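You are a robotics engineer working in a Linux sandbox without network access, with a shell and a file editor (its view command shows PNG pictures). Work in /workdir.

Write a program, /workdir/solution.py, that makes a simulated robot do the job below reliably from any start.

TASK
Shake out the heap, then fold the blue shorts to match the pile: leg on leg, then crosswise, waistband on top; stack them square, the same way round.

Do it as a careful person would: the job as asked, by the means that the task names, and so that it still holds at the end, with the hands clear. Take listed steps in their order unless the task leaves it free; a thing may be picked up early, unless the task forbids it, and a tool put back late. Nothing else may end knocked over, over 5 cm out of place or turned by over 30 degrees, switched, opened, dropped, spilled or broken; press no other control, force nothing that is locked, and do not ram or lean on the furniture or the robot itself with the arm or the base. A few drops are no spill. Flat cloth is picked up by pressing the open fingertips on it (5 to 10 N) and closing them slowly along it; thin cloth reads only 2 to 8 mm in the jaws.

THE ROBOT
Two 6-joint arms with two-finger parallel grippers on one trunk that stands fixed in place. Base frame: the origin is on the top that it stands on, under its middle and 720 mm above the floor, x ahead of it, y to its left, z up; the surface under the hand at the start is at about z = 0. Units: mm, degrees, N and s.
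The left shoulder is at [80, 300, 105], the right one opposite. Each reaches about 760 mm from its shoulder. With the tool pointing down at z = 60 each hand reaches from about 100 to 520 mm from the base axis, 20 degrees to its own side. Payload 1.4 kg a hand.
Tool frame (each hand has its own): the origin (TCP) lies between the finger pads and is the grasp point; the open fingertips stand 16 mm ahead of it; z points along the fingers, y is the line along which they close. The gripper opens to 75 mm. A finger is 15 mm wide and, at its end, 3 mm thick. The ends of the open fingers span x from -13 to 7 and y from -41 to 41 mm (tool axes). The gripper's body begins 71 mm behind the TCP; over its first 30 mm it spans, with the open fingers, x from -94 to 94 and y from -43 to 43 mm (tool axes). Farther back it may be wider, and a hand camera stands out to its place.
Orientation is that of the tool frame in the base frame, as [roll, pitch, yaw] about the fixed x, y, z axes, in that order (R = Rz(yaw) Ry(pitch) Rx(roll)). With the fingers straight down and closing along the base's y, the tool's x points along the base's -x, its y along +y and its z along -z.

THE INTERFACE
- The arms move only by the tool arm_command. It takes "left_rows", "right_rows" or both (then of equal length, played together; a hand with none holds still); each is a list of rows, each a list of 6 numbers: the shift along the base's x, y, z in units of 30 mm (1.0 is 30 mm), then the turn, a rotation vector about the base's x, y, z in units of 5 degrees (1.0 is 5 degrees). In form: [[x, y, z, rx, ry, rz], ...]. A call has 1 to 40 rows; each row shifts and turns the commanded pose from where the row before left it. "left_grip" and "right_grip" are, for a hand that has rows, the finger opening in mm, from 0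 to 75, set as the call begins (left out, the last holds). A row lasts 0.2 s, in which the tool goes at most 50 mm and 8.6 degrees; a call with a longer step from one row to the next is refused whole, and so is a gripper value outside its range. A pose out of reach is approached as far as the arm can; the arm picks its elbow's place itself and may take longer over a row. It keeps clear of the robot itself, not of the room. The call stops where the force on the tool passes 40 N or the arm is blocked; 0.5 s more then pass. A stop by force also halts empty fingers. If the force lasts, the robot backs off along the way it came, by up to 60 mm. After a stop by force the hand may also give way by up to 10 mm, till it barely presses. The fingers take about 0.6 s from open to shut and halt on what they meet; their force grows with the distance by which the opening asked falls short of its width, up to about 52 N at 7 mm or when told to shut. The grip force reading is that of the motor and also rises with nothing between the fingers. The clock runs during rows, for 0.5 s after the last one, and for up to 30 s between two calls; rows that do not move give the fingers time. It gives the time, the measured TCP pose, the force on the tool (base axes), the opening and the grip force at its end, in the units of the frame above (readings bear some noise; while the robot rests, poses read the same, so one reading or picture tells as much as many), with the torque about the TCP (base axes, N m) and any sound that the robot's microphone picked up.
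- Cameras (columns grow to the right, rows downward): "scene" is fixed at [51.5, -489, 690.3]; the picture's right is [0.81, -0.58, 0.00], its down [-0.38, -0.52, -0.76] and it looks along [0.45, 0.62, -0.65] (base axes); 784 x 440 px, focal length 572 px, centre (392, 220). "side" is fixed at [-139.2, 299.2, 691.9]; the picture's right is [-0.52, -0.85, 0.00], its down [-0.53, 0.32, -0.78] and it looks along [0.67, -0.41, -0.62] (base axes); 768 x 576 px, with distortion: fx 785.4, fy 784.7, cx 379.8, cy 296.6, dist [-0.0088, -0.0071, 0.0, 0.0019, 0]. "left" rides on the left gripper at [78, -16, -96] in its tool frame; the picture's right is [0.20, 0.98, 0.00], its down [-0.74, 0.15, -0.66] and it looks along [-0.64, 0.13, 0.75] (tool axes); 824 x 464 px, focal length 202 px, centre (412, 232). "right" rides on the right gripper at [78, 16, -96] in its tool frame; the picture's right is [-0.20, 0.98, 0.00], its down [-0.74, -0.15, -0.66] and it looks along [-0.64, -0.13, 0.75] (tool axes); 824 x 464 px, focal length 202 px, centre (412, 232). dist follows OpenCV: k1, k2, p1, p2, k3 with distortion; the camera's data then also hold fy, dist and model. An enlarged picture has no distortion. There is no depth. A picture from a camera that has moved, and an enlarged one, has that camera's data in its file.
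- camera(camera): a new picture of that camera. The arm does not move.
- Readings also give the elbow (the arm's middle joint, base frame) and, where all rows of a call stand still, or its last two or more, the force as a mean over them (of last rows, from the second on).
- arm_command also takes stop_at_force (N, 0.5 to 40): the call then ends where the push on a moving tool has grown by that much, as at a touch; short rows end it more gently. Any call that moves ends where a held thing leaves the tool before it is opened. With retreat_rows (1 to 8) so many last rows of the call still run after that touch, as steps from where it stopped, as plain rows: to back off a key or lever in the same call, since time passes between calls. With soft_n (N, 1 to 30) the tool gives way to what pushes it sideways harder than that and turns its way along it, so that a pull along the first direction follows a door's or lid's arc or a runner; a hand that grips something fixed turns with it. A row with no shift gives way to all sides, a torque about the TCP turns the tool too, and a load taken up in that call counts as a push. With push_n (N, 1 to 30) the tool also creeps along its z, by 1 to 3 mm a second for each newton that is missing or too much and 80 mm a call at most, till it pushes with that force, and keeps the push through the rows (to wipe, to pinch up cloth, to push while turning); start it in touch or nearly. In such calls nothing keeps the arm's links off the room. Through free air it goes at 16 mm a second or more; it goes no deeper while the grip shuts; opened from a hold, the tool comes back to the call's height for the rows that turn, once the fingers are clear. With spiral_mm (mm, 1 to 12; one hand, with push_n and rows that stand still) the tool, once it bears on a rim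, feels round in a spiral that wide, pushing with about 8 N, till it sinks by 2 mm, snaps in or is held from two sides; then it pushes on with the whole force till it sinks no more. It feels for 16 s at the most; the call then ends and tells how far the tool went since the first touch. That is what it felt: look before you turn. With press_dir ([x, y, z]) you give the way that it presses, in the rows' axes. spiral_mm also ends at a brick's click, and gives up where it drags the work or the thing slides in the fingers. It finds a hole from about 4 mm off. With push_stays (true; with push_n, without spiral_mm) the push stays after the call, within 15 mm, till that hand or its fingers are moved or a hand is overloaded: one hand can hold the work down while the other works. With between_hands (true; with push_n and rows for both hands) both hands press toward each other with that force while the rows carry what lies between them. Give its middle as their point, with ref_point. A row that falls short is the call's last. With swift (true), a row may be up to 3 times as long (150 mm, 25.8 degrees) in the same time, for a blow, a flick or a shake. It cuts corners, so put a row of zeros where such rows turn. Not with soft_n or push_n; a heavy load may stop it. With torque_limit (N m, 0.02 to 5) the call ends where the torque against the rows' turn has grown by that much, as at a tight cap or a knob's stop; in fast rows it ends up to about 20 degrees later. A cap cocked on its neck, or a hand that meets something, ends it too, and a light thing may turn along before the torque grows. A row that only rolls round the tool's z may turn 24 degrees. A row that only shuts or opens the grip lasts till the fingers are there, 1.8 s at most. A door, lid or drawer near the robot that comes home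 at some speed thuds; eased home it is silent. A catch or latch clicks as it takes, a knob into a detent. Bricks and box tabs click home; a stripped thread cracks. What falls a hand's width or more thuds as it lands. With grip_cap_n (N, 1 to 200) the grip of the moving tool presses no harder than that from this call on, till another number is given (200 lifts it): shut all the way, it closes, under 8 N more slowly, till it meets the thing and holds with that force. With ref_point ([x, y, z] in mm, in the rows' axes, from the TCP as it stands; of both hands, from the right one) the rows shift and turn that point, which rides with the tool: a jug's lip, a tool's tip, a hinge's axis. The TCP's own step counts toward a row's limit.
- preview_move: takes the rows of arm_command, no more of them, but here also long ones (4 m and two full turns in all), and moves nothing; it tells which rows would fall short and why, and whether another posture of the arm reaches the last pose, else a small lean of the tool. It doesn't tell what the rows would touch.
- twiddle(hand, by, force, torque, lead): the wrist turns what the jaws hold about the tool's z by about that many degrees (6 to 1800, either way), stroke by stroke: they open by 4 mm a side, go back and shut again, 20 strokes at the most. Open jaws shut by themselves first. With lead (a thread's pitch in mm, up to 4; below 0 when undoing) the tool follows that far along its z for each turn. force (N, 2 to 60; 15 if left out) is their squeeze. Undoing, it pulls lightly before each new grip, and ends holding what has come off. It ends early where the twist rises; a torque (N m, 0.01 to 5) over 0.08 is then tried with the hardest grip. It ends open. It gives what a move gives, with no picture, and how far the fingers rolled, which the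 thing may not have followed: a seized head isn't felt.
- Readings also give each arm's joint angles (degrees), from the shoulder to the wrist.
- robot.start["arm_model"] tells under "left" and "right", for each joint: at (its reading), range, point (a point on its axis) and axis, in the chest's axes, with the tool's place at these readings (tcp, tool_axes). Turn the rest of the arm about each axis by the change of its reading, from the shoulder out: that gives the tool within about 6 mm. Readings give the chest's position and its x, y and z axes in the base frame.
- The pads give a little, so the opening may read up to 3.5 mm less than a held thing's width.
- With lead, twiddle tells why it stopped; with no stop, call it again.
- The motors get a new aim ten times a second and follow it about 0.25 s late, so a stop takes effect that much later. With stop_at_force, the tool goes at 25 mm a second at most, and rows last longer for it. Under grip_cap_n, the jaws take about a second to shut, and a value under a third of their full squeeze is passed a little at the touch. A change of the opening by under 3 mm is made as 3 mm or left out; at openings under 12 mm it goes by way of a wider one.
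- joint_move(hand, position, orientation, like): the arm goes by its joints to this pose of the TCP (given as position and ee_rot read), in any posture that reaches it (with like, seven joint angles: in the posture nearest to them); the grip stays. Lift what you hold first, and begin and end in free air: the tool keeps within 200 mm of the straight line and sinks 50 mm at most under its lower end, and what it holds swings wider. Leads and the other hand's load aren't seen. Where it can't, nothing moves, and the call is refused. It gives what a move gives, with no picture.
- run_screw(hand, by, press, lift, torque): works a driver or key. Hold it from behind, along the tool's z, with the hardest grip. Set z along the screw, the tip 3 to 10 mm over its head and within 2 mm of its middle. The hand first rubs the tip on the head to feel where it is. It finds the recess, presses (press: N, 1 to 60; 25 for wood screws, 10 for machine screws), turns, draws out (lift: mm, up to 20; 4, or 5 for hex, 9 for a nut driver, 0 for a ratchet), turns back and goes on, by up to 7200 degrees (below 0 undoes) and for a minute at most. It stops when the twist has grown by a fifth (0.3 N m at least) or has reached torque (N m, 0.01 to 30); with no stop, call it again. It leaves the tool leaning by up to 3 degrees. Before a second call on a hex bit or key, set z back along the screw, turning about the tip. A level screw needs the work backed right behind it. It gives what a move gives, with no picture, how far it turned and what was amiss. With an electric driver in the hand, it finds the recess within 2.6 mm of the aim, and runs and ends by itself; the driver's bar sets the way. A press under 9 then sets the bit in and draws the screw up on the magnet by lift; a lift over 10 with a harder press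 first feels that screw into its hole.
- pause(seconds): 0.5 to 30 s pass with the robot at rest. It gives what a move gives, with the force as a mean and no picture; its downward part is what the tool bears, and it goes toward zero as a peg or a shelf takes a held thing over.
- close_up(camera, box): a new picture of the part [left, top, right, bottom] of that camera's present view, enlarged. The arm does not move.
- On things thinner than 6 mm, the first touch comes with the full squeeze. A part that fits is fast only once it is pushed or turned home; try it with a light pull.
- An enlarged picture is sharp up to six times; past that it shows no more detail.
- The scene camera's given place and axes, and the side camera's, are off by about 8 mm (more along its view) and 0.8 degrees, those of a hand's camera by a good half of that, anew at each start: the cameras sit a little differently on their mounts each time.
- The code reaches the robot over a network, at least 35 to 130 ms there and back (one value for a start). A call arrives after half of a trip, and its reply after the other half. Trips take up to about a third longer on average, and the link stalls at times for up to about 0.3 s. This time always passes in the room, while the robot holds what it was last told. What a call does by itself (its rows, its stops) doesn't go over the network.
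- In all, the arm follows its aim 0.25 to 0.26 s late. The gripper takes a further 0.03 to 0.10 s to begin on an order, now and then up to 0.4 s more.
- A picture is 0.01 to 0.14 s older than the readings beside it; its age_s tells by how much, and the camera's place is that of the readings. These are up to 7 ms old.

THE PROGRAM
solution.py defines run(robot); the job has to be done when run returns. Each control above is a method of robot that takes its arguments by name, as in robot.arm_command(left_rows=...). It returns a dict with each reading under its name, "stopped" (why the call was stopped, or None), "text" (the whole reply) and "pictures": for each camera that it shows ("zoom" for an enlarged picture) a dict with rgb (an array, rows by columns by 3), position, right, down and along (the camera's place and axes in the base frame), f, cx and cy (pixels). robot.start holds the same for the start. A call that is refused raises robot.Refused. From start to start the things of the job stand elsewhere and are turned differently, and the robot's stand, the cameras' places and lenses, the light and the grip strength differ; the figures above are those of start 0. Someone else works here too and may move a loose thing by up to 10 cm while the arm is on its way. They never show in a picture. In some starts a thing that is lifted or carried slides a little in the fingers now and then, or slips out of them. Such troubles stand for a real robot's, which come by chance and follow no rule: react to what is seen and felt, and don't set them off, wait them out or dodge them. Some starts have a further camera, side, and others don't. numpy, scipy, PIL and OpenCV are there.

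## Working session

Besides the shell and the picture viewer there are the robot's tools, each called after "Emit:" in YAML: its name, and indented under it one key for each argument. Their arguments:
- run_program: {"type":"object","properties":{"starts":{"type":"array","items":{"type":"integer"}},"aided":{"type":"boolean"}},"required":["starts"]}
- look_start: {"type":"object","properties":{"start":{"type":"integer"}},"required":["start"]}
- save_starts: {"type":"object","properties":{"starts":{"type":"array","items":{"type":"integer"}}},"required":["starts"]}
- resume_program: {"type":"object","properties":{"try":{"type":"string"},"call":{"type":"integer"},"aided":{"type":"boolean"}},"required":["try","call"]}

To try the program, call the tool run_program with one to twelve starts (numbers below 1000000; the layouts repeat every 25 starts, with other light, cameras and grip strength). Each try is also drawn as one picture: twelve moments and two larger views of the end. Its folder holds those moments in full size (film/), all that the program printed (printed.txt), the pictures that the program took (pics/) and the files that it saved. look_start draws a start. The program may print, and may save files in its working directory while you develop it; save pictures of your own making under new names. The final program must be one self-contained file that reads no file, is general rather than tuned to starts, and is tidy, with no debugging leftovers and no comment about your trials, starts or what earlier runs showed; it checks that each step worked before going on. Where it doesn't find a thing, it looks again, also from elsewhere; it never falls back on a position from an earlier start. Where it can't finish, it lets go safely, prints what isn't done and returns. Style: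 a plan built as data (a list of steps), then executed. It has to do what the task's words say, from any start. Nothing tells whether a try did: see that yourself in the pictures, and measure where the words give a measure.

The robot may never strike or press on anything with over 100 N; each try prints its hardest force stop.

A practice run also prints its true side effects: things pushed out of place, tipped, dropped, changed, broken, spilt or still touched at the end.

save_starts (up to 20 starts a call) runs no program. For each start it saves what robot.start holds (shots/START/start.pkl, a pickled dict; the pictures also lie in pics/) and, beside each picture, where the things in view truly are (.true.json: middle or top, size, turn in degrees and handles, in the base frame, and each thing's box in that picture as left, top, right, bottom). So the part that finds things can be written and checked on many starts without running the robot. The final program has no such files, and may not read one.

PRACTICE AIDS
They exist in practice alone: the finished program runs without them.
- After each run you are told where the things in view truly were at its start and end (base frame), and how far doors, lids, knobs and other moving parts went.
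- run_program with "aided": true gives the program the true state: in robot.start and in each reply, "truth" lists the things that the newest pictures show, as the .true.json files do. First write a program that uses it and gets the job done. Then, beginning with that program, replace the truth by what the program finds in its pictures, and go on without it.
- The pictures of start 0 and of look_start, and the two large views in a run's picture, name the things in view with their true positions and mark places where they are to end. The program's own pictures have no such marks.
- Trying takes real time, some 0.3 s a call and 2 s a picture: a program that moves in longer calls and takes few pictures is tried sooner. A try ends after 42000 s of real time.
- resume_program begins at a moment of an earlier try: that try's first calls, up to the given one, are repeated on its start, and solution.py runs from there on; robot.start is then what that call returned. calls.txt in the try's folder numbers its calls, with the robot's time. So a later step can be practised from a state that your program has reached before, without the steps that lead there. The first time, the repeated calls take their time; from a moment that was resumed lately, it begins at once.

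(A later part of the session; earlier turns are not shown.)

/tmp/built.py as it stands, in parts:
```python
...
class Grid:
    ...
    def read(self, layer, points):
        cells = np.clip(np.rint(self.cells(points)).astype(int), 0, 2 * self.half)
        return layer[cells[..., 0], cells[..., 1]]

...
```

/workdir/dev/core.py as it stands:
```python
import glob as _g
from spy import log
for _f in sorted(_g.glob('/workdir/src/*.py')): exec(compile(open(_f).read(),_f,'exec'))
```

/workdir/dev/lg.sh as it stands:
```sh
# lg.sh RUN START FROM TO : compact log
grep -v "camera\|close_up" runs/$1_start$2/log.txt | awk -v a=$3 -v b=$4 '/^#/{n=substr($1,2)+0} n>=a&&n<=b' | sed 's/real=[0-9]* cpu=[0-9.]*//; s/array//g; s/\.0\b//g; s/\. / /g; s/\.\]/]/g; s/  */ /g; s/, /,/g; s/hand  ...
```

```bash
cd /workdir; for s in 371 373; do sh dev/lg.sh 037 $s 84 108 230 | grep -v "camera\|shift"; echo; done; cat dev/exp.py
```

```text
#86 t=152.1 11 {'left_grip': 60,'right_grip': 75} L[203 128 75] F[0 0 -0] w59.5/0 R[464 130 61] F[-2 -1 -2] w75/0 n[165 146 3] 
#89 t=153.6 3 L[205 128 46] F[-1 -1 0] w59.5/0 R[468 117 23] F[3 2 1] w75/0 n[165 146 3] 
#90 t=154.4 1 L[207 123 41] F[-0 0 1] w59.5/0 R[470 119 26] F[2 2 0] w75/0 n[165 146 3] 
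#91 t=155.3 1 L[208 122 41] F[-0 0 1] w59.5/0 R[473 118 35] F[3 2 1] w75/0 n[165 146 3] 
#92 t=156.9 5 L[204 126 20] F[-2 2 19] w59.3/0 R[468 117 19] F[0 1 7] w75/0 n[166 145 4] 
#93 t=162.1 1 {'grip_cap_n': 25,'left_grip': 0,'right_grip': 0} L[210 120 20] F[-2 0 16] w8.2/23 R[468 118 19] F[1 2 8] w3.7/28 n[178 135 22] 
#94 t=163.4 1 {'grip_cap_n': 200,'left_grip': 0,'right_grip': 0} L[210 120 20] F[-2 2 17] w8.2/23 R[468 117 19] F[-1 -0 7] w3.4/53 n[178 135 22] 
TRY 7 {0: (3.5,60,8.2,([4.1,-3.9,4.1])),1: (2.85,75,3.4,([-3.8,-1.5,8 ]))}
#95 t=164.9 4 L[209 122 52] F[1 -1 -1] w7.8/21 R[467 119 33] F[2 4 0] w3.4/53 n[175 141 46] 
#96 t=169.5 18 {} L[385 320 400] F[-1 -10 -2] w2.7/53 R[390 -18 389] F[3 11 1] w3.2/53 n[416 262 194] 
#97 t=171.8 8 {} L[386 318 401] F[-2 -9 -1] w2.7/53 R[387 -20 384] F[1 9 -2] w3.2/53 n[381 263 191] 
span 328
#98 t=177.9 26 {} L[196 266 24] F[0 -2 4] w2.7/53 R[252 -42 36] F[1 3 0] w3.2/53 n[399 258 14] 
#99 t=178.9 1 {'left_grip': 25,'right_grip': 25} L[188 271 27] F[-0 -0 1] w24.8/0 R[247 -53 29] F[-0 -1 -0] w25.3/0 n[399 258 14] 
#100 t=182.9 16 L[164 276 102] F[0 1 0] w24.8/0 R[220 -65 101] F[-2 -1 -1] w25.3/0 n[379 272 14] 
#101 t=186.3 14 {'left_grip': 75,'right_grip': 75} L[254 179 483] F[0 1 -2] w74.8/0 R[416 -296 402] F[-1 1 -2] w75/0 n[379 272 14] 
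#102 t=187.2 1 L[254 179 483] F[0 1 -1] w74.8/0 R[414 -294 404] F[-1 1 -2] w75/0 n[379 272 14] 
overlap 0.9033445945945946
halved -75 0.9 [-6.1 -3.6] [481.1 281.9]
pinch 11.4 [[-27,38,77,56,-2,-30],[66,23,104,39,23,59]] {0: (([440.,92.,0]),5,5),1: (([253.,51.,0]),5,7)}
#108 t=192.1 14 {'left_grip': 75,'right_grip': 75} L[436 94 80] F[1 -0 0] w74.8/0 R[245 48 75] F[-0 -0 1] w75/0 n[379 272 14] 

#88 t=142.6 11 {'left_grip': 60,'right_grip': 75} L[216 121 72] F[-1 -1 1] w59.7/0 R[440 124 76] F[0 1 2] w74.8/0 n[173 131 2] 
#91 t=144.2 3 L[218 121 45] F[0 0 0] w59.7/0 R[448 121 54] F[-1 -2 0] w74.8/0 n[173 131 2] 
#92 t=145 1 L[219 121 38] F[-0 0 0] w59.7/0 R[448 123 40] F[-2 -3 -1] w74.8/0 n[173 131 2] 
#93 t=146.8 5 L[219 122 20] F[-3 3 16] w59.5/0 R[447 123 22] F[-3 -2 9] w74.8/0 n[176 127 2] 
#94 t=151.6 1 {'grip_cap_n': 25,'left_grip': 0,'right_grip': 0} L[224 116 19] F[-2 1 14] w7.8/29 R[449 114 22] F[-2 -2 11] w5.5/22 n[187 124 28] 
#95 t=152.4 1 {'grip_cap_n': 200,'left_grip': 0,'right_grip': 0} L[224 116 19] F[-3 1 14] w7.8/28 R[449 115 22] F[0 -0 14] w4.5/58 n[187 124 28] 
TRY 7 {0: (3.5,60,7.8,([4.2,-4.3,5 ])),1: (2.85,75,4.5,([0.7,-7 ,5.1]))}
#96 t=153.9 4 L[220 119 49] F[0 0 -2] w7.5/28 R[446 112 44] F[1 2 0] w4.5/58 n[178 126 50] 
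#97 t=158.6 17 {} L[380 333 396] F[-1 -4 -4] w2.6/58 R[378 -40 397] F[2 4 1] w4/58 n[391 312 168] 
#98 t=160.8 8 {} L[381 335 389] F[-0 -5 -2] w2.6/58 R[383 -38 397] F[0 5 -3] w3.9/58 n[370 309 161] 
span 369
#99 t=167.2 27 {} L[215 277 27] F[-1 -1 -1] w2.6/58 R[276 -76 36] F[0 1 0] w3.6/58 n[416 304 26] 
#100 t=168.1 1 {'left_grip': 25,'right_grip': 25} L[209 283 29] F[0 1 0] w24.6/0 R[274 -80 32] F[0 1 -0] w24.7/0 n[417 304 26] 
#101 t=171.7 14 L[184 290 101] F[0 -0 -0] w24.6/0 R[251 -92 95] F[-0 -0 -1] w24.7/0 n[417 304 26] 
#102 t=174.7 12 {'left_grip': 75,'right_grip': 75} L[252 184 478] F[-0 1 -0] w75/0 R[414 -296 404] F[-1 2 -2] w74.8/0 n[417 304 26] 
#103 t=175.5 1 L[252 184 480] F[-0 -0 -1] w75/0 R[413 -295 404] F[-1 2 -2] w74.8/0 n[417 304 26] 
overlap 0.8801407015352247
halved -81 0.88 [-3.6 -18.4] [474.4 281.5]
pinch 10.7 [[-27,39,77,47,-7,-23],[70,26,101,35,34,62]] {0: (([479.,95.,0]),-1,-2),1: (([276.,72.,0]),-1,2)}

from core import *
from spy import *
def show(g,rgb): return np.ascontiguousarray(rgb[::-1,::-1,::-1])
def px(g,p): return (2*g.half-g.cells(p))[...,::-1].round().astype(np.int32)
class Exp(Job):
    def __init__(s,robot): s.r=Spy(robot); s.k=0; super().__init__(s.r)
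    def draw(s,name,pts=(),polys=(),v=None):
        v=v or s.view; g=v.grid; A=[p.sample(g.raised(v.z)) for p in v.pictures]; w=np.array([ok*(1+(p.sort(g.raised(v.z))!=0))/(300+norm(g.points-p.place[:2])) for p,(c,ok) in zip(v.pictures,A)])
        im=show(g,np.choose(w.argmax(0)[...,None],[c for c,ok in A])*(w.max(0)>0)[...,None])
        for P in polys: cv2.polylines(im,[px(g,np.array(P))],True,(0,255,255),1)
        for p in pts: cv2.circle(im,tuple(int(c) for c in px(g,p)),2,(0,0,255),-1)
        if 'blue shorts' in s.r.truth:
            for i,p in enumerate(s.oc()): cv2.putText(im,'0123n'[i],tuple(int(c) for c in px(g,p)+[-3,4]),0,.35,(255,255,255),1)
        cv2.putText(im,f'{start_no()} {name} #{s.r.n}',(3,16),0,.55,(0,255,255),2); cv2.imwrite(f'v{s.k:02d}_{name}.jpg',im); s.k+=1
        pickle.dump((s.r.n,g.middle,g.half*g.cell,v.z,[(p.place,p.axes) for p in v.pictures]),open(f'v{s.k-1:02d}_{name}.pkl','wb'))
    def peek(s): s.r.camera(camera='scene')
    def oc(s): t=s.r.truth['blue shorts']; return np.array(t['own_corners']+[t['neck']])
    def note(s,pics):
        g=Grid(s.pile.place([136,145]),(204,216),1.2,s.pile.angle); v=View(g,[s.eyes.enlarged(pics[-1],g.raised(50)[::20,::20].reshape(-1,3))],48)
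        if 'folded shorts' not in s.r.truth: return s.draw('end',v=v)
        t=s.r.truth['folded shorts']; F=Frame(np.array(t['centre'][:2]),t['yaw']-90); F=Frame(F.place(-MIDDLE),F.angle); s.draw('end',[],[F.place(MIDDLE+np.array([[1,1],[1,-1],[-1,-1],[-1,1]])*[139,158.5])],v)
        log('end',np.c_[F.local(s.oc()),s.oc()[:,2]].round().astype(int).tolist(),'quad',F.local(np.array(s.r.truth['blue shorts']['corners'])).round().astype(int).tolist(),s.r.truth['blue shorts']['top_z'],'pile',F.local(s.pile.place(MIDDLE)).round()-MIDDLE,round(s.pile.angle-F.angle),t['centre'][:2])
    def resume(s,run,start):
        from data import Run
        R=Run(run,start); R.survey(); e=s.eyes; e.errors=R.errors(); e.marks=R.marks; s.arms.planner.body=Body(R.q(0),e.errors[:,:6]); s.arms.q=LOOKS[0].copy(); s.arms.sent=LOOKS[0].copy()
        e.survey=lambda:[m.picture for m in R.marks]; see=s.see; s.see=lambda p:0; s.survey(); s.see=see
        P=[e.take(h) for h in(0,1)]; true_up([Landmarks(p) for p in P],e.marks); s.see(P)
```

```bash
cd /workdir; cat dev/data.py; for d in runs/03[4-7]_*; do echo -n "$(basename $d) "; grep -A12 "^TRY.*(3.5" $d/log.txt | grep "^TRY\|^span\|^overlap" | sed 's/array//g; s/  */ /g' | tr '\n' '|' | cut -c1-260; grep "^overlap" $d/log.txt | cut -c1-13 | tr '\n' ' '; echo; done | sed 's/\.0\b//g'
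```

```text
import sys,os,time; sys.path.insert(0,'/workdir/dev')
from tops import *; from core import *
np.set_printoptions(suppress=True,precision=1,linewidth=200)
class Run:
    def __init__(s,run,start):
        s.d=f'/workdir/runs/{run}_start{start}'; s.C=calls(s.d); s.start=start; s.marks=None; s.cache=pickle.load(open(s.d+'/errs.pkl','rb')) if os.path.exists(s.d+'/errs.pkl') else {}
        s.shots=[n for n,c in s.C.items() if c[1]=='camera' and c[2]['camera'] in HANDS]; s.zooms=[n for n,c in s.C.items() if c[1]=='close_up']; s.ref=[k for k in s.shots if k<(s.zooms or [99])[0]]
    def q(s,n):
        r=[c[3] for k,c in s.C.items() if k<=n and 'left_joint angles' in c[3]][-1]; a=np.array([r[h+'_joint angles'] for h in HANDS]); return (np.delete(a,2,1)-[0,0,0,0,90,0])*[[-1,1,1,1,-1,-1],[1]*6]
    def raw0(s,n): return Picture(load(s.C[n][4]),HANDS.index(s.C[n][2]['camera']),s.q(n),s.q(0))
    def errors(s):
        if 'E' not in s.cache: s.survey()
        return s.cache['E']
    def body(s,n): return Body(s.q(0),s.errors()[:,:6])(s.q(n))
    def raw(s,n): p=s.raw0(n); return p.corrected(s.errors()[p.h].copy())
    def hovers(s):
        out=[]; import re
        for l in open(s.d+'/log.txt'):
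            if l.startswith('pinch'): pts={int(h):np.array(eval(p))[:2] for h,p in re.findall(r'(\d): \(array\((\[.*?\])',l)}
            if ' camera ' in l: n=int(l.split()[0][1:])
            if l.startswith('shift'): h=int(l.split()[1]); out.append((n,h,pts[h],l.strip()[8:]))
        return out
    def save(s): pickle.dump(s.cache,open(s.d+'/errs.pkl','wb'))
    def survey(s):
        P=[s.raw0(n) for n in s.ref]; E=np.zeros((2,12)); E[:,6:9]=[mount_error(P[h::2]) for h in(0,1)]; s.marks=[Landmarks(p.corrected(E[p.h].copy())) for p in P]
        if 'E' in s.cache:
            for n,p in zip(s.ref,P): p.corrected(s.cache[n])
        else: s.cache['E']=E+true_up(s.marks,lasting=LASTING); s.cache.update({n:p.errors for n,p in zip(s.ref,P)}); s.save()
    def pic(s,n):
        p=s.raw(n); m=max(k for k in s.shots if k<=n and s.C[k][2]['camera']==HANDS[p.h])
        if m not in s.cache:
            if not s.marks: s.survey()
            q=s.raw(m); true_up([Landmarks(q)],s.marks); s.cache[m]=q.errors; s.save()
        return p.corrected(s.cache[m])
    def truth(s,n,name='blue shorts'):
        for k in range(n,-1,-1):
            for t in s.C[k][3].get('truth') or []:
                if t['name']==name and not(name=='folded shorts' and t['centre'][2]<25): return t
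def show(g,rgb): return np.ascontiguousarray(rgb[::-1,::-1,::-1])
def px(g,p): return (2*g.half-g.cells(p))[...,::-1].round().astype(np.int32)
def mark(im,g,p,t,col=(0,0,255)): x,y=px(g,p); cv2.circle(im,(int(x),int(y)),2,col,-1); cv2.putText(im,t,(int(x)+3,int(y)),0,.6,col,2)
def poly(im,g,P,col=(0,255,255),closed=True): cv2.polylines(im,[px(g,np.array(P))],closed,col,1)
def rect(t): return np.array(t['centre'][:2])+np.array([[1,1],[1,-1],[-1,-1],[-1,1]])*t['size'][:2]/2@spin(2,t['yaw'])[:2,:2].T
def label(im,t): cv2.putText(im,t,(5,22),0,.7,(0,0,0),4); cv2.putText(im,t,(5,22),0,.7,(0,255,255),2); return im

def saved(run,start,name):
    """the views that the program drew"""
    R=Run(run,start); out=[]
    for f in sorted(glob.glob(f'{R.d}/v*_{name}*.pkl')):
        n,mid,half,z,poses=pickle.load(open(f,'rb'))[:5]; pics=[R.raw(k) for k in [k for k in R.zooms if k<=n][-len(poses):]]
        for p,c in zip(pics,poses): p.place,p.axes=c
        t=R.truth(7,'folded shorts'); g=Grid(mid,half,2.); v=View(g,pics,z,grown(filled(g,Frame(Frame(np.array(t['centre'][:2]),t['yaw']-90).place([-136,-145]),t['yaw']-90).place(FOLDED)),12)&(z<20)); v.n=n; v.R=R; out.append(v)
    return out
034_start276 TRY 7 {0: (3.5, 60, 5, ([ 6. , -5.1, 4.9])), 1: (2.85, 75, 3.6, ([-1.8, 4. , 5.2]))}|span 341|
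overlap 0.925 
034_start282 TRY 7 {0: (3.5, 60, 4.2, ([ 4.8, -7.5, 4.9])), 1: (2.85, 75, 3.6, ([-1.5, 3. , 4.1]))}|span 370|
overlap 0.898 
034_start283 TRY 7 {0: (3.5, 60, 6.1, ([ 6.3, -5.2, 7.7])), 1: (2.85, 75, 4.4, ([6.2, 9.5, 5.7]))}|span 372|
overlap 0.901 
034_start287 TRY 7 {0: (3.5, 60, 4.4, ([ 4., -9., 6.])), 1: (2.85, 75, 4.9, ([-2.9, 0.7, 7.6]))}|span 377|
overlap 0.947 
034_start288 
034_start289 TRY 7 {0: (3.5, 60, 7.7, ([ 2.2, -5. , 5.1])), 1: (2.85, 75, 3.8, ([4.3, 1.3, 4.1]))}|span 370|
overlap 0.921 
034_start290 TRY 7 {0: (3.5, 60, 4.2, ([ 6.8, -5.3, 8.1])), 1: (2.85, 75, 3.6, ([-0.9, 2.7, 4.2]))}|span 370|
overlap 0.918 
034_start292 TRY 7 {0: (3.5, 60, 4.9, ([ 8.9, -4.6, 4.7])), 1: (2.85, 75, 5.6, ([1.3, 3.6, 8.5]))}|span 357|
overlap 0.948 
034_start294 TRY 7 {0: (3.5, 60, 4.4, ([ 5.4, -10.7, 8.3])), 1: (2.85, 75, 3.4, ([2.7, 2.6, 5. ]))}|span 371|
overlap 0.901 
034_start295 TRY 7 {0: (3.5, 60, 7, ([ 6.3, -2.8, 4.8])), 1: (2.85, 75, 3.6, ([3.1, 5.9, 9.6]))}|span 359|
overlap 0.899 
034_start296 TRY 7 {0: (3.5, 60, 4.2, ([ 4.8, -3.8, 4.8])), 1: (2.85, 75, 3.4, ([11.1, 3.8, 6.4]))}|span 292|
overlap 0.913 
034_start298 TRY 7 {0: (3.5, 60, 6.6, ([ 4.1, -3.7, 5.3])), 1: (2.85, 75, 3.5, ([2.6, 3.5, 5.8]))}|span 361|
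overlap 0.930 
035_start300 TRY 7 {0: (3.5, 60, 8, ([ 8.2, -6.6, 6.5])), 1: (2.85, 75, 3.8, ([3.6, 3. , 6.6]))}|span 366|
overlap 0.918 
035_start301 TRY 7 {0: (3.5, 60, 7.2, ([ 6.3, -4.8, 5.6])), 1: (2.85, 75, 3.2, ([4.1, 8.2, 7.3]))}|span 363|
overlap 0.923 
035_start302 TRY 7 {0: (3.5, 60, 7.8, ([ 4. , -5.8, 5.4])), 1: (2.85, 75, 3.5, ([-3.3, -3.2, 9.4]))}|span 357|
overlap 0.916 
035_start303 TRY 7 {0: (3.5, 60, 8.4, ([ 6.7, -3.1, 5.5])), 1: (2.85, 75, 3.8, ([3.9, 2. , 3.7]))}|span 375|
overlap 0.928 
035_start304 TRY 7 {0: (3.5, 60, 7.8, ([ 2.7, -3.3, 6.2])), 1: (2.85, 75, 7.8, ([ 0.4, -3.3, 4.1]))}|span 352|
overlap 0.877 
035_start306 TRY 7 {0: (3.5, 60, 7.4, ([ 4.4, -5.9, 5.9])), 1: (2.85, 75, 3.5, ([0.3, 3.3, 6.7]))}|span 363|
overlap 0.920 
035_start313 
035_start316 TRY 7 {0: (3.5, 60, 6, ([10.1, -4.2, 6.5])), 1: (2.85, 75, 5.6, ([-0.7, -5. , 6.8]))}|span 365|
overlap 0.879 
035_start318 TRY 7 {0: (3.5, 60, 6.4, ([ 7.4, -3.9, 4.5])), 1: (2.85, 75, 3.6, ([1. , 4.2, 7.8]))}|span 361|
overlap 0.917 
035_start321 TRY 7 {0: (3.5, 60, 4.6, ([ 1.6, -3.8, 4.6])), 1: (2.85, 75, 3.5, ([1. , 4. , 5.9]))}|span 294|
overlap 0.936 
035_start338 
035_start346 TRY 7 {0: (3.5, 60, 4.8, ([ 3.6, -5.9, 5.1])), 1: (2.85, 75, 3.8, ([4.3, 7.9, 5.8]))}|span 301|
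overlap 0.936 
036_start350 TRY 7 {0: (3.5, 60, 4.4, ([ 5.8, -5.4, 6.2])), 1: (2.85, 75, 3.3, ([1. , 3.1, 7.4]))}|span 356|
overlap 0.909 
036_start351 TRY 7 {0: (3.5, 60, 4.6, ([ 6.6, -4.7, 4.5])), 1: (2.85, 75, 3.7, ([7.1, 1.2, 7.3]))}|span 363|
overlap 0.924 
036_start352 
036_start354 TRY 7 {0: (3.5, 60, 4.4, ([ 5.7, -9.2, 6.6])), 1: (2.85, 75, 5, ([-5.7, 10.7, 10.3]))}|span 360|
overlap 0.882 
036_start355 TRY 7 {0: (3.5, 60, 7.9, ([ 6. , -6.9, 5.4])), 1: (2.85, 75, 3.4, ([1.3, 1.7, 6.5]))}|span 375|
overlap 0.911 
036_start357 TRY 7 {0: (3.5, 60, 4.3, ([ 4.4, -7.8, 4.8])), 1: (2.85, 75, 3.5, ([-0.3, 1.6, 5.3]))}|span 375|
overlap 0.923 
036_start358 TRY 7 {0: (3.5, 60, 4.6, ([ 8.4, -7.1, 7.5])), 1: (2.85, 75, 3.2, ([3.2, 4.4, 5.1]))}|span 369|
overlap 0.872 
036_start359 TRY 7 {0: (3.5, 60, 4.6, ([ 7. , -9. , 6.4])), 1: (2.85, 75, 3.3, ([2.5, 3.3, 9.1]))}|span 349|
overlap 0.873 
036_start360 TRY 7 {0: (3.5, 60, 4.5, ([ 4.1, -4.4, 5.8])), 1: (2.85, 75, 3.6, ([-0.3, 1.4, 5. ]))}|span 361|
overlap 0.908 
036_start361 TRY 7 {0: (3.5, 60, 7, ([ 7.4, -4.8, 5.7])), 1: (2.85, 75, 3.8, ([ 8.1, 14.6, 8.3]))}|span 363|
overlap 0.902 
036_start363 
036_start388 
037_start338 
037_start362 TRY 7 {0: (3.5, 60, 4.5, ([ 4.2, -8.1, 6.7])), 1: (2.85, 75, 4.7, ([0.3, 2.1, 8.3]))}|span 370|
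overlap 0.929 
037_start364 TRY 7 {0: (3.5, 60, 7.6, ([ 3.7, -4.9, 5.6])), 1: (2.85, 75, 4, ([1.3, 4. , 5.5]))}|span 378|
overlap 0.925 
037_start365 TRY 7 {0: (3.5, 60, 4.3, ([ 5. , -7.1, 8.4])), 1: (2.85, 75, 3.6, ([-2.6, 1.2, 3. ]))}|span 367|
overlap 0.930 
037_start366 TRY 7 {0: (3.5, 60, 4.3, ([ 7.3, -3.4, 5.9])), 1: (2.85, 75, 3.2, ([1. , 3.8, 9.1]))}|span 360|
overlap 0.901 
037_start367 TRY 7 {0: (3.5, 60, 7, ([ 6.4, -6.6, 3.4])), 1: (2.85, 75, 3.7, ([2.2, 2.3, 9.6]))}|span 361|
overlap 0.914 
037_start368 TRY 7 {0: (3.5, 60, 4.4, ([ 6.4, -7.5, 5.5])), 1: (2.85, 75, 4.2, ([1.1, 4. , 8.4]))}|span 366|
overlap 0.925 
037_start369 TRY 7 {0: (3.5, 60, 6.9, ([ 2.7, -7.8, 7.3])), 1: (2.85, 75, 3.5, ([-0.2, 0.2, 4.3]))}|span 368|
overlap 0.902 
037_start370 TRY 7 {0: (3.5, 60, 7.3, ([ 8.9, -6. , 6.5])), 1: (2.85, 75, 4.2, ([-0.2, 2.8, 6.7]))}|span 364|
overlap 0.927 
037_start371 TRY 7 {0: (3.5, 60, 8.2, ([ 4.1, -3.9, 4.1])), 1: (2.85, 75, 3.4, ([-3.8, -1.5, 8. ]))}|span 328|
overlap 0.903 
037_start373 TRY 7 {0: (3.5, 60, 7.8, ([ 4.2, -4.3, 5. ])), 1: (2.85, 75, 4.5, ([ 0.7, -7. , 5.1]))}|span 369|
overlap 0.880 
037_start374 TRY 7 {0: (3.5, 60, 4.8, ([ 7.4, -7.2, 5. ])), 1: (2.85, 75, 3.4, ([-0.4, 0.5, 4.4]))}|span 365|
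overlap 0.926 
```

```bash
cd /workdir; cat > dev/mw.py <<'EOF'
import glob,re,sys
for d in sorted(glob.glob('runs/0[23][0-9]_*')):
    if int(d[5:8])<int(sys.argv[1]): continue
    try: L=open(d+'/log.txt').read().split('\n')
    except: continue
    for i,l in enumerate(L):
        if l.startswith('TRY') and '{0: (3.5' in l:
            C=[x for x in L[i-3:i+8] if x.startswith('#') and ' w' in x][:7]
            W=[re.findall(r'w([\d.]+)/(\d+)',x) for x in C]; N=[re.findall(r'n\[(.*?)\]',x) for x in C]; P=[re.findall(r'L\[(.*?)\]',x) for x in C]
            try: print(d[5:8],d.split('start')[1],'L',' '.join(f'{w[0][0]}/{w[0][1]}' for w in W[:6]),'R',' '.join(w[1][0] for w in W[2:6]),'| L',' '.join(P[0][0].split()),'n',' '.join(N[0][0].split()),'>',' '.join(N[2][0].split()),'>',N[4][0].split()[-1])
            except Exception as e: print(d,e)
EOF
python3 dev/mw.py 27 | sed 's/\.0\b//g; s/\. / /g'
```

```text
027 201 L 59.7/0 8.2/27 8.2/27 7.8/26 6.6/18 5.1/12 R 4.3 4.3 4.3 4.3 | L 225 168 17 n 187 170 1 > 196 158 25 > 392
027 205 L 59.3/0 4.2/54 4.2/54 4.2/53 4.2/54 4.2/54 R 4.6 4.2 4.6 4.6 | L 235 203 24 n 188 194 1 > 201 213 15 > 381
027 208 L 59.7/0 6.8/33 6.8/33 4.6/50 4.3/50 4.3/50 R 6.2 5.9 5.1 5.1 | L 221 61 18 n 174 50 2 > 184 46 26 > 396
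027 209 L 59.7/0 4.6/58 4.6/58 4.6/58 4.6/58 4.6/58 R 6.5 6.3 6.3 6.3 | L 214 99 23 n 193 129 3 > 208 106 19 > 402
027 215 L 59.8/0 4/56 4/56 4/56 4/56 4/56 R 3.2 3.2 3.2 3.2 | L 206 58 20 n 162 64 3 > 167 54 27 > 414
027 217 L 59.9/0 7.3/30 7.3/30 7.3/30 7.3/31 7.3/31 R 2.5 74.8 74.8 2.2 | L 213 161 21 n 179 167 2 > 187 161 22 > 22
027 217 L 59.9/0 7/31 7/31 7/30 7/31 7/31 R 0 74.8 74.8 0 | L 216 158 23 n 188 157 12 > 198 160 23 > 23
027 217 L 59.9/0 4.5/51 4.5/51 4.2/51 4.2/51 4.2/52 R 3.6 3.6 3.6 3.6 | L 207 152 21 n 171 160 2 > 181 155 22 > 402
027 219 L 60.1/1 6.2/15 6.2/15 3.9/50 3.9/50 3.9/50 R 8.6 6.6 3.5 3.5 | L 225 120 13 n 260 -13 3 > 264 -12 3 > 158
027 221 L 59.7/0 4.8/53 4.8/54 4.8/54 4.8/53 4.8/53 R 2.7 74.7 74.9 2.6 | L 204 128 19 n 167 136 2 > 181 128 32 > 32
027 221 L 59.5/0 4.6/53 4.6/53 4.6/53 4.6/53 4.6/53 R 4.5 4.3 3.7 3.7 | L 203 122 20 n 169 130 20 > 180 122 36 > 402
027 224 L 59.5/0 7.7/38 7.7/39 7.4/37 4.3/56 4.3/56 R 3.7 3.7 3.5 3.5 | L 222 118 16 n 181 117 3 > 189 111 24 > 407
027 227 L 59.9/0 6.7/32 6.7/32 6.4/30 4.3/59 4.3/58 R 3.6 3.6 3.6 3.6 | L 204 114 24 n 173 125 3 > 186 121 27 > 407
027 241 L 60/0 4.4/56 4.4/55 4.4/55 4.4/55 4.4/54 R 3.6 3.6 3.6 3.6 | L 229 158 18 n 191 147 2 > 198 152 15 > 398
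030 250 L 4.7/52 4.7/52 4.7/52 4.7/52 4.7/52 4.7/52 R 4.3 4.3 4.3 4.3 | L 229 92 18 n 194 88 19 > 194 88 19 > 397
030 251 L 7.3/21 13.3/0 4.7/51 4.4/50 4.4/51 4.4/51 R 3.6 3.6 3.6 3.6 | L 228 172 18 n 211 164 22 > 212 165 22 > 396
030 252 L 4.7/58 4.7/58 4.7/58 4.3/58 4.3/58 4.3/58 R 5 5 4.7 4.7 | L 256 86 26 n 233 103 9 > 233 103 9 > 401
030 253 L 59.8/0 7.3/29 7.3/29 6.6/25 4.6/52 4.6/52 R 3.7 3.7 3.7 3.7 | L 209 102 20 n 191 113 3 > 203 106 26 > 409
030 254 L 4.7/59 4.7/59 4.7/59 4.7/59 4.3/58 4.3/59 R 4.7 3.5 3.1 3.1 | L 219 36 16 n 198 39 15 > 198 39 15 > 405
030 255 L 7.5/37 7.5/38 7.5/36 7.2/35 4.5/54 4.2/54 R 4.8 4.8 4.5 4.5 | L 229 116 26 n 205 134 35 > 205 134 35 > 407
030 256 L 59.6/0 6.7/33 6.7/33 6/29 4.2/56 4.2/56 R 4.3 4.1 4.1 4.1 | L 219 49 22 n 176 55 2 > 187 50 31 > 404
030 257 L 59.5/0 4.4/54 4.4/54 4.4/54 4.4/54 4.4/54 R 4.7 4.4 4.4 4.4 | L 208 40 21 n 181 50 2 > 190 43 20 > 404
030 258 L 6.8/26 6.6/27 6.6/27 5/50 4.6/50 4.6/50 R 4.8 4.6 4.6 4.6 | L 229 54 17 n 186 46 16 > 186 46 16 > 390
030 259 L 59.6/0 4.6/57 4.6/58 4.4/58 4.4/58 4.4/58 R 3.9 3.9 3.9 3.9 | L 206 91 22 n 174 100 2 > 191 97 29 > 410
030 260 L 59.8/0 4.5/52 4.5/52 4.5/52 4.5/52 4.5/52 R 3.5 3.5 3.5 3.5 | L 217 122 20 n 172 122 2 > 189 116 29 > 399
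030 261 L 59.8/0 5.2/34 5.2/34 4.9/32 4.7/31 4.7/31 R 3.9 3.9 3.9 3.9 | L 215 131 20 n 187 140 4 > 196 132 25 > 409
034 276 L 59.8/0 5.8/27 5/51 5/51 4.7/51 4.7/51 R 3.6 3.6 3.6 3.6 | L 214 166 13 n 187 168 5 > 196 154 18 > 396
034 282 L 59.8/0 4.6/29 4.2/54 4.2/54 4.2/54 4.2/54 R 3.6 3.6 3.6 3.6 | L 211 35 21 n 177 43 2 > 187 39 20 > 400
034 283 L 59.5/0 8.8/26 6.1/50 5.4/50 5.4/50 5.1/50 R 4.4 4.4 4.4 4.4 | L 228 58 17 n 177 39 2 > 192 46 18 > 390
034 287 L 59.6/0 4.8/27 4.4/50 4.3/50 4.2/50 4.1/50 R 4.9 4.9 4.7 4.6 | L 210 52 23 n 171 62 2 > 179 48 22 > 401
034 289 L 59.8/0 7.7/28 7.7/29 7.3/27 5.2/14 5.2/15 R 3.8 3.8 3.8 3.8 | L 216 82 20 n 179 100 2 > 189 83 21 > 396
034 290 L 59.6/0 4.8/24 4.2/56 4.1/56 3.9/56 3.9/57 R 3.6 3.6 3.6 3.6 | L 231 65 20 n 178 63 2 > 190 58 30 > 406
034 292 L 59.8/0 27.6/2 4.9/32 4.9/31 4.9/32 4.9/31 R 5.6 3.8 3.8 3.8 | L 225 165 22 n 188 173 3 > 195 170 30 > 30
034 294 L 59.8/0 4.8/27 4.4/50 4.4/50 4.4/50 4.4/50 R 3.4 3.1 3.4 3.4 | L 231 69 14 n 185 52 2 > 193 47 24 > 410
034 295 L 59.8/0 7/24 7/23 6.2/20 6/18 4.6/58 R 3.6 3.6 3.6 3.6 | L 221 168 17 n 183 167 2 > 193 166 24 > 399
034 296 L 59.9/0 7.6/25 4.2/53 4.2/53 4.2/53 4.2/53 R 3.4 3.4 3.6 3.6 | L 201 144 20 n 166 149 2 > 182 143 29 > 404
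034 298 L 59.4/0 6.7/24 6.6/24 6/21 4.4/58 4.4/58 R 3.5 3.5 3.6 3.6 | L 205 126 20 n 168 131 2 > 183 121 30 > 410
035 300 L 59.5/0 8/30 8/30 7.2/28 4.5/52 4.5/52 R 3.8 3.8 3.8 3.8 | L 226 104 18 n 187 107 2 > 202 100 34 > 407
035 301 L 59.8/0 7.2/30 7.2/30 6.8/29 4.4/51 4.4/51 R 3.2 3.2 3.2 3.2 | L 226 160 16 n 187 158 3 > 195 144 30 > 403
035 302 L 59.8/0 10.3/24 7.8/42 6.2/32 4.6/58 4.6/58 R 3.5 3.5 3.7 3.7 | L 206 117 25 n 181 138 2 > 197 122 27 > 396
035 303 L 60/0 8.4/24 8.4/24 7.5/19 6.4/14 6.4/14 R 3.8 3.8 3.8 3.8 | L 219 95 20 n 202 110 2 > 210 105 27 > 403
035 304 L 60/0 7.8/22 7.8/22 7.2/19 5.5/9 5.5/8 R 7.8 7.5 7 6.8 | L 230 44 17 n 193 46 2 > 206 39 29 > 396
035 306 L 59.8/0 7.4/36 7.4/36 4.8/55 4.5/56 4.5/56 R 3.5 3.5 3.5 3.5 | L 225 43 21 n 193 53 2 > 204 46 26 > 409
035 316 L 60/0 8/24 6/55 5.6/55 4.8/55 4.8/55 R 5.6 5.6 5.2 5.2 | L 230 147 18 n 186 150 2 > 202 144 33 > 408
035 318 L 60/0 6.6/39 6.4/39 6/37 4.2/57 4.2/57 R 3.6 3.6 3.6 3.6 | L 210 130 19 n 173 145 2 > 189 134 31 > 410
035 321 L 59.7/0 5.5/25 4.6/53 4.6/53 4.3/53 4.3/53 R 3.5 3.5 3.5 3.5 | L 197 142 21 n 171 152 2 > 180 139 23 > 400
035 346 L 59.8/0 5/28 4.8/53 4.5/54 4.2/53 4.2/53 R 3.8 3.8 3.8 3.8 | L 204 128 20 n 171 142 2 > 183 128 20 > 401
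036 350 L 59.9/0 5.5/22 4.4/53 4.4/52 4.4/52 4.4/52 R 3.3 3.3 3 3 | L 224 105 18 n 184 107 2 > 203 99 33 > 409
036 351 L 59.7/0 5.4/28 4.6/51 4.4/51 4.3/51 4.3/51 R 3.7 3.7 3.7 3.7 | L 240 162 17 n 205 165 2 > 212 154 20 > 398
036 354 L 59.8/0 5/26 4.4/59 4.4/59 4.2/59 4.2/59 R 5 4.6 4.6 4.6 | L 217 49 16 n 181 44 2 > 190 36 22 > 403
036 355 L 59.6/0 7.9/22 7.9/22 7.7/20 7.4/18 7.2/17 R 3.4 3.4 3.4 3.4 | L 214 119 24 n 198 147 2 > 205 135 17 > 396
036 357 L 59.7/0 4.7/25 4.3/54 4.3/54 4.3/54 4.3/55 R 3.5 3.5 3.5 3.5 | L 212 35 21 n 181 46 2 > 196 40 21 > 394
036 358 L 59.7/0 6.1/26 4.6/50 4.6/50 4.4/50 4.4/50 R 3.2 3.2 3.2 3.2 | L 231 64 17 n 182 44 2 > 192 48 18 > 390
036 359 L 60.1/0 5.1/26 4.6/58 4.4/58 4.4/58 4.4/58 R 3.3 3.3 3.3 3.3 | L 182 118 21 n 180 101 1 > 194 119 1 > 383
036 360 L 59.4/0 5/27 4.5/52 4.5/51 4.5/52 4.5/53 R 3.6 3.6 3.6 3.6 | L 228 115 20 n 185 124 3 > 205 114 21 > 401
036 361 L 60/0 7/29 7/29 6.3/25 4.2/50 4.2/50 R 3.8 3.8 3.8 3.8 | L 216 141 20 n 186 150 3 > 199 143 27 > 406
037 362 L 59.3/0 5.9/27 4.5/50 4.4/50 4.3/50 4.3/50 R 4.7 4.5 4.3 4.3 | L 214 57 22 n 185 67 3 > 196 60 24 > 400
037 364 L 59.8/0 7.6/29 7.6/30 7.6/28 4.2/60 4.2/60 R 4 4 4 4 | L 210 91 20 n 179 102 2 > 187 89 18 > 397
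037 365 L 59.7/0 5/24 4.3/56 4.3/56 4.3/55 4.3/55 R 3.6 3.6 3.6 3.6 | L 225 70 21 n 183 76 2 > 192 61 16 > 395
037 366 L 59.4/0 5/29 4.3/55 4.3/55 4.3/55 4.3/55 R 3.2 3.2 3.2 3.2 | L 225 156 18 n 183 149 2 > 193 151 23 > 408
037 367 L 59.9/0 7/28 7/28 6.7/26 4.1/51 4.1/51 R 3.7 3.7 3.3 3.3 | L 215 161 21 n 178 157 4 > 186 164 19 > 397
037 368 L 59.7/0 5.1/21 4.4/58 4.4/57 4.2/57 4.2/57 R 4.2 4.2 4.2 4.2 | L 189 121 21 n 156 125 2 > 171 123 25 > 409
037 369 L 59.5/0 7/24 6.9/23 6.6/21 6.4/21 6.4/20 R 3.5 3.5 3.5 3.5 | L 213 85 16 n 170 62 2 > 177 61 11 > 386
037 370 L 59.6/0 7.3/26 7.3/26 7.3/26 6.7/23 6.7/23 R 4.2 4.2 4.2 4.2 | L 217 146 18 n 182 153 2 > 189 145 18 > 384
037 371 L 59.3/0 8.2/23 8.2/23 7.8/21 2.7/53 2.7/53 R 3.4 3.4 3.2 3.2 | L 204 126 20 n 166 145 4 > 178 135 22 > 194
037 373 L 59.5/0 7.8/29 7.8/28 7.5/28 2.6/58 2.6/58 R 4.5 4.5 4 3.9 | L 219 122 20 n 176 127 2 > 187 124 28 > 168
037 374 L 59.8/0 5.4/25 4.8/56 4.8/56 4.8/56 4.8/56 R 3.4 3.4 3.4 3.4 | L 222 118 14 n 184 126 2 > 196 110 22 > 408
```

```bash
cd /workdir; for r in 030_start251 030_start258 030_start255 034_start292; do echo $r; grep -B7 -A2 "^TRY.*{0: (3.5" runs/$r/log.txt | grep "^#" | sed 's/real=[0-9]* cpu=[0-9.]*//; s/\.0\b//g; s/\. / /g; s/  */ /g' | cut -c1-200; done; cat src/b_arms.py | sed -n 175,317p
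```

```text
030_start251
#72 t=126 4 L[226 173 40.] F[0 0 1.] w60.1/0 R[485 187 45.] F[-1 -2 -1.] w74.9/0 n[199 180 2] 
#73 t=126.8 1 L[225 175 36.] F[-0 0 1.] w60.1/0 R[486 189 30.] F[-3 -3 -1.] w74.9/0 n[199 180 2] 
#74 t=127.6 1 L[226 174 36.] F[0 0 0.] w60.1/0 R[487 190 31.] F[-2 -3 -1.] w74.9/0 n[199 180 2] 
#75 t=129.7 6 L[225 177 17.] F[-3 3 18.] w59.8/0 R[491 182 17.] F[-3 -2 11.] w74.9/0 n[201 178 2] 
#76 t=135.3 1 {'grip_cap_n': 70, 'left_grip': 0, 'right_grip': 0} L[228 172 18.] F[-2 2 17.] w7.3/21 R[495 179 17.] F[-0 0 10.] w3.6/52 n[211 164 22] 
#77 t=136.2 1 {'grip_cap_n': 200, 'left_grip': 13} L[229 172 17.] F[-2 1 16.] w13.3/0 R[495 179 17.] F[-1 -2 11.] w3.6/51 n[212 166 22] 
#78 t=137.9 1 {'left_grip': 0, 'right_grip': 0} L[229 172 18.] F[-2 1 16.] w4.7/51 R[495 179 17.] F[-1 -2 10.] w3.6/51 n[212 165 22] 
#79 t=140 7 L[229 168 55.] F[1 0 0.] w4.4/50 R[489 182 25.] F[1 0 0.] w3.6/51 n[210 162 58] 
#80 t=144.6 18 {'swift': True} L[377 381 380.] F[-2 -4 -3.] w4.4/51 R[391 -0 386.] F[0 3 0.] w3.6/51 n[370 393 396] 
030_start258
#91 t=149.6 4 L[227 60 40.] F[-1 0 0.] w59.8/0 R[472 45 51.] F[-3 -3 -0.] w74.7/0 n[175 48 2] 
#92 t=150.5 1 L[226 60 34.] F[-0 -0 1.] w59.8/0 R[474 46 44.] F[-0 -0 -0.] w74.7/0 n[175 48 2] 
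#93 t=151.3 1 L[226 60 34.] F[-0 -1 1.] w59.8/0 R[475 46 34.] F[-2 -2 -2.] w74.7/0 n[175 48 2] 
#94 t=153 5 L[225 61 17.] F[-3 4 17.] w59.5/0 R[473 45 20.] F[-0 0 14.] w74.7/0 n[177 44 2] 
#95 t=158.6 1 {'grip_cap_n': 70, 'left_grip': 0, 'right_grip': 0} L[229 54 17.] F[-2 1 16.] w6.8/26 R[475 45 20.] F[-3 -2 10.] w4.6/14 n[186 46 16] 
#96 t=159.6 1 {'grip_cap_n': 200, 'right_grip': 13} L[229 54 17.] F[-2 2 15.] w6.6/27 R[475 45 20.] F[-3 -1 10.] w12.4/0 n[186 46 16] 
#97 t=165.2 1 {'left_grip': 0, 'right_grip': 0} L[229 54 17.] F[-3 2 16.] w6.6/27 R[475 45 20.] F[-1 -0 11.] w4.8/10 n[186 46 16] 
#98 t=167.2 4 L[227 56 41.] F[ 0 -0 -2.] w5/50 R[473 45 40.] F[ 1 0 -0.] w4.6/9 n[187 47 33] 
#99 t=171.8 18 {'swift': True} L[379 261 379.] F[-1 -4 -4.] w4.6/50 R[ 377 -120 393.] F[1 4 1.] w4.6/9 n[369 285 390] 
030_start255
#93 t=167.1 3 L[223 118 52.] F[-1 -1 0.] w60.6/0 R[442 104 55.] F[-1 1 1.] w74.7/0 n[183 144 2] 
#94 t=168 1 L[223 117 44.] F[-0 -0 1.] w60.6/0 R[445 104 26.] F[-2 -2 -1.] w74.7/0 n[183 144 2] 
#95 t=168.7 1 L[224 116 44.] F[ 0 -0 2.] w60.6/0 R[447 103 29.] F[ 0 -1 -1.] w74.7/0 n[183 144 2] 
#96 t=170.8 5 L[223 116 26.] F[-4 -1 19.] w59.4/0 R[445 103 19.] F[ 0 -1 10.] w74.4/0 n[187 139 2] 
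#97 t=176.4 1 {'grip_cap_n': 70, 'left_grip': 0, 'right_grip': 0} L[229 116 26.] F[-2 2 16.] w7.5/37 R[447 106 19.] F[-1 0 10.] w4.5/14 n[205 134 35] 
#98 t=177.4 1 {'grip_cap_n': 200, 'right_grip': 13} L[229 116 26.] F[-2 2 16.] w7.5/38 R[447 106 18.] F[ 0 1 13.] w12.3/0 n[205 134 35] 
#99 t=182.9 1 {'left_grip': 0, 'right_grip': 0} L[229 116 26.] F[-2 1 16.] w7.5/36 R[447 106 18.] F[-2 -2 8.] w4.8/11 n[205 134 35] 
#100 t=184.6 4 L[225 118 54.] F[ 0 0 -1.] w7.2/35 R[445 106 33.] F[ 1 2 -0.] w4.8/11 n[197 137 58] 
#101 t=189.5 18 {'swift': True} L[376 341 408.] F[-2 -3 -4.] w4.5/54 R[385 -38 391.] F[ 2 4 -0.] w4.5/10 n[356 370 407] 
034_start292
#72 t=None camera right ([[509, -61, 4], [482, 299, 4], [168, 343, 4], [166, 8, 11], [180, 180, 2]], 0.55, 59)
#73 t=124.6 5 L[214 164 47.] F[-1 0 1.] w59.8/0 R[420 206 52.] F[-1 -0 0.] w74.9/0 n[180 180 2] 
#74 t=125.3 1 L[218 162 44.] F[-1 0 1.] w59.8/0 R[418 205 37.] F[-2 -4 -0.] w74.9/0 n[180 180 2] 
#75 t=126.2 1 L[219 161 44.] F[ 0 -0 1.] w59.8/0 R[418 207 41.] F[-2 -3 1.] w74.9/0 n[180 180 2] 
#76 t=128.1 6 L[225 165 22.] F[-4 2 12.] w59.8/0 R[421 207 24.] F[-2 -3 11.] w74.9/0 n[188 173 3] left hand out of reach, approached as far as the arm can: row 6 (row 6: the arm would meet the robot's
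#77 t=129.6 1 {'grip_cap_n': 25, 'left_grip': 0, 'right_grip': 0} L[227 161 22.] F[-2 1 10.] w27.6/2 R[423 207 24.] F[-2 -2 11.] w42/2 n[191 171 23] left hand out of reach, approached as far as the ar
#78 t=130.5 1 {'grip_cap_n': 200, 'left_grip': 0, 'right_grip': 0} L[229 159 24.] F[-1 1 8.] w4.9/32 R[423 207 24.] F[-3 -1 9.] w5.6/13 n[195 170 30] left hand out of reach, approached as far as the a
#79 t=131.3 5 L[229 159 24.] F[-2 0 9.] w4.9/31 R[423 207 25.] F[-2 -3 6.] w3.8/51 n[195 169 30] left hand out of reach, approached as far as the arm can: row 1 (row 1: the arm would meet the robot's 
#80 t=132.2 4 L[229 159 24.] F[-0 -0 9.] w4.9/32 R[422 209 26.] F[-0 -1 4.] w3.8/52 n[195 169 30] left hand out of reach, approached as far as the arm can: row 1 (row 1: the arm would meet the robot's
        return self.body(self.measured())[0]

    def width(self, h):
        return self.reading[HANDS[h] + "_grip_width"]

    def strain(self):
        return max(norm(self.reading[name + "_wrist_force"]) for name in HANDS)

    def aim(self, h):
        tips, axes, _ = self.body(self.q)
        return Aim(tips[h], facing(axes[h]))

    @staticmethod
    def rows(path):
        tips, axes, _ = skeleton(np.array(path))
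        shifts = np.diff(tips - FINGERTIP * axes[..., 2], axis=0)
        turns = Rotation.from_matrix((axes[1:] @ np.swapaxes(axes[:-1], -1, -2)).reshape(-1, 3, 3))
        return np.dstack([shifts / 30, turns.as_rotvec(degrees=True).reshape(-1, 2, 3) / 5])

    @staticmethod
    def size(rows):
        """How long rows are, 1 being the longest plain row."""
        return np.maximum(norm(rows[..., :3]) / 1.63, norm(rows[..., 3:]) / 1.68).max(-1)

    def lag(self):
        """How far each hand is from its command, as a row's shift plus its turn."""
        return norm(self.rows([self.sent, self.measured()]).reshape(2, 2, 3)).sum(1) + 1e-6

    def play(self, path, grips=None, bias=None, swift=False, **options):
        """Goes through the postures, one a row, while the bias fades to the one given."""
        bias = self.bias if bias is None else bias
        ahead = list(path + np.linspace(self.bias, bias, len(path) + 1)[1:])
        options.update({HANDS[h] + "_grip": width for h, width in (grips or {}).items()})
        self.q, self.bias, stops = path[-1], bias, 0
        while ahead:
            way, goals = [self.sent], [0]
            for i, q in enumerate(ahead):
                parts = int(self.size(self.rows([way[-1], q]))[0] / (2.7 if swift else 0.9)) + 1
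                way += list(np.linspace(way[-1], q, parts + 1)[1:])
                goals += [i] * parts
            reached = goals[self.send(way[:41], options)]
            if not self.reading["stopped"]:
                ahead = ahead[reached + 1:]
                continue
            # An arm that only trailed too far behind is led on from where it has got to.
            self.sent, ahead, swift, stops = self.measured(), ahead[reached:], False, stops + 1
            if stops > 2 or "blocked" not in self.reading["stopped"] or self.strain() > 15:
                self.q, self.bias = self.measured(), np.zeros((2, 6))
                raise Trouble(f"the arms were stopped ({self.reading['stopped']})")

    def send(self, way, options):
        """Makes one call of a way; gives the number of rows that it ran."""
        rows = self.rows(way)
        call = {name + "_rows": rows[:, h].tolist() for h, name in enumerate(HANDS)}
        if self.size(rows).max() > 1:
            call["swift"] = True
        self.reading = self.robot.arm_command(**call, **options)
        misses = SHORTFALL.findall(self.reading["text"])
        count = min((int(miss[1]) for miss in misses), default=len(rows))
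        self.sent = way[count].copy()
        for name, _, mm, degrees in misses:
            h, short = HANDS.index(name), float(mm) / 30 + float(degrees) / 5
            self.sent[h] += (self.measured() - self.sent)[h] * short / max(short, self.lag()[h])
        return count

    def wait(self, rows=1, grips=None, **options):
        self.play([self.q] * rows, grips, **options)

    def travel(self, goal, grips=None, clear=130):
        """Takes empty hands to a posture, keeping the fingertips high on the way."""
        start = self.q

        def postures(t, lead):
            shares = t[:, None] + np.outer(t * (1 - t), [lead, -lead])
            return start + (goal - start) * shares[..., None]

        # One arm goes ahead of the other where that keeps them farther apart.
        fine = np.linspace(0, 1, 21)
        lead = min((0, 0.5, -0.5, 1, -1), key=lambda lead: 30 * abs(lead) + (
            self.planner.misfit(postures(fine, lead), {}, start)[0] ** 2).sum())
        ends = self.body(np.array([start, goal]))[0]
        path = []
        for q in postures(eased(self.size(self.rows(postures(fine, lead))).sum(), 2.0), lead)[:-1]:
            tips, axes, _ = self.body(q)
            least = np.minimum(clear, (ends[..., 2] + 1.5 * norm((tips - ends)[..., :2])).min(0))
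            aims = {h: Aim(at(tips[h], least[h]), facing(axes[h]), lean=axes[h, :2, 2])
                    for h in (0, 1) if tips[h, 2] < least[h] - 1}
            path.append(self.planner.solve(q, aims))
        self.play(path + [goal], grips, np.zeros((2, 6)), swift=True)
        if self.lag().max() > ADRIFT:
            self.wait()
            adrift = self.lag() > ADRIFT
            self.sent[adrift] = self.measured()[adrift]
            self.wait()

    def route(self, stops, step, q=None):
        """Postures that take the fingertips straight from stop to stop, each {hand: Aim}."""
        q = near = self.q if q is None else q
        tips, axes, _ = self.body(q)
        hands = list(stops[0])
        first = {h: replace(stops[0][h], point=tips[h], yaw=facing(axes[h])) for h in hands}
        table = np.array([[np.r_[s[h].point, s[h].yaw, s[h].level, s[h].lean] for h in hands]
                          for s in [first] + stops])
        table[..., 3] = np.unwrap(table[..., 3], period=360, axis=0)
        legs = np.diff(table, axis=0)
        marks = np.r_[0, np.cumsum((norm(legs[..., :3]) + abs(legs[..., 3])).max(1) + 1e-6)]
        path = []
        for mark in eased(marks[-1], step) * marks[-1]:
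            row = np.apply_along_axis(lambda v: np.interp(mark, marks, v), 0, table)
            aims = {h: Aim(v[:3], v[3], v[4] ** 4, v[5:]) for h, v in zip(hands, row)}
            near = np.array([q[h] if h in aims else near[h] for h in (0, 1)])
            q = self.planner.solve(q, aims, near)
            path.append(q)
        return path

    def carry(self, stops, step=40, grips=None, keep_bias=False):
        bias = self.bias.copy()
        if not keep_bias:
            bias[list(stops[0])] = 0
        self.play(self.route(stops, step), grips, bias, swift=step > 40)

    def settle(self, hands, within=2.5, tries=3):
        """Leads the commands on until the hands have got to where they are meant to be."""
        for _ in range(tries):
            lag = self.q - self.measured()
            off = norm(self.tips() - self.body(self.q)[0]) + abs(lag[:, 3:5]).max(1)
            late = [h for h in hands if off[h] > within + 1]
            if not late or self.strain() > 12:
                return
            bias = self.bias.copy()
            bias[late] = np.clip(bias + lag, -6, 6)[late]
            self.play([self.q], bias=bias)

    def press(self, aims, force):
        """Sets the fingertips down, leading each joint on by what gives a push straight down."""
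        path = self.route([aims], 15)
        nudged = path[-1] + np.eye(6)[:, None, :] * 0.1
        rise = (self.body(nudged)[0] - self.body(path[-1])[0])[..., 2].T / np.radians(0.1)
        bias = self.bias.copy()
        bias[list(aims)] -= (force * rise / JOINT_SPRING)[list(aims)]
        self.play(path + path[-1:], bias=bias)
```

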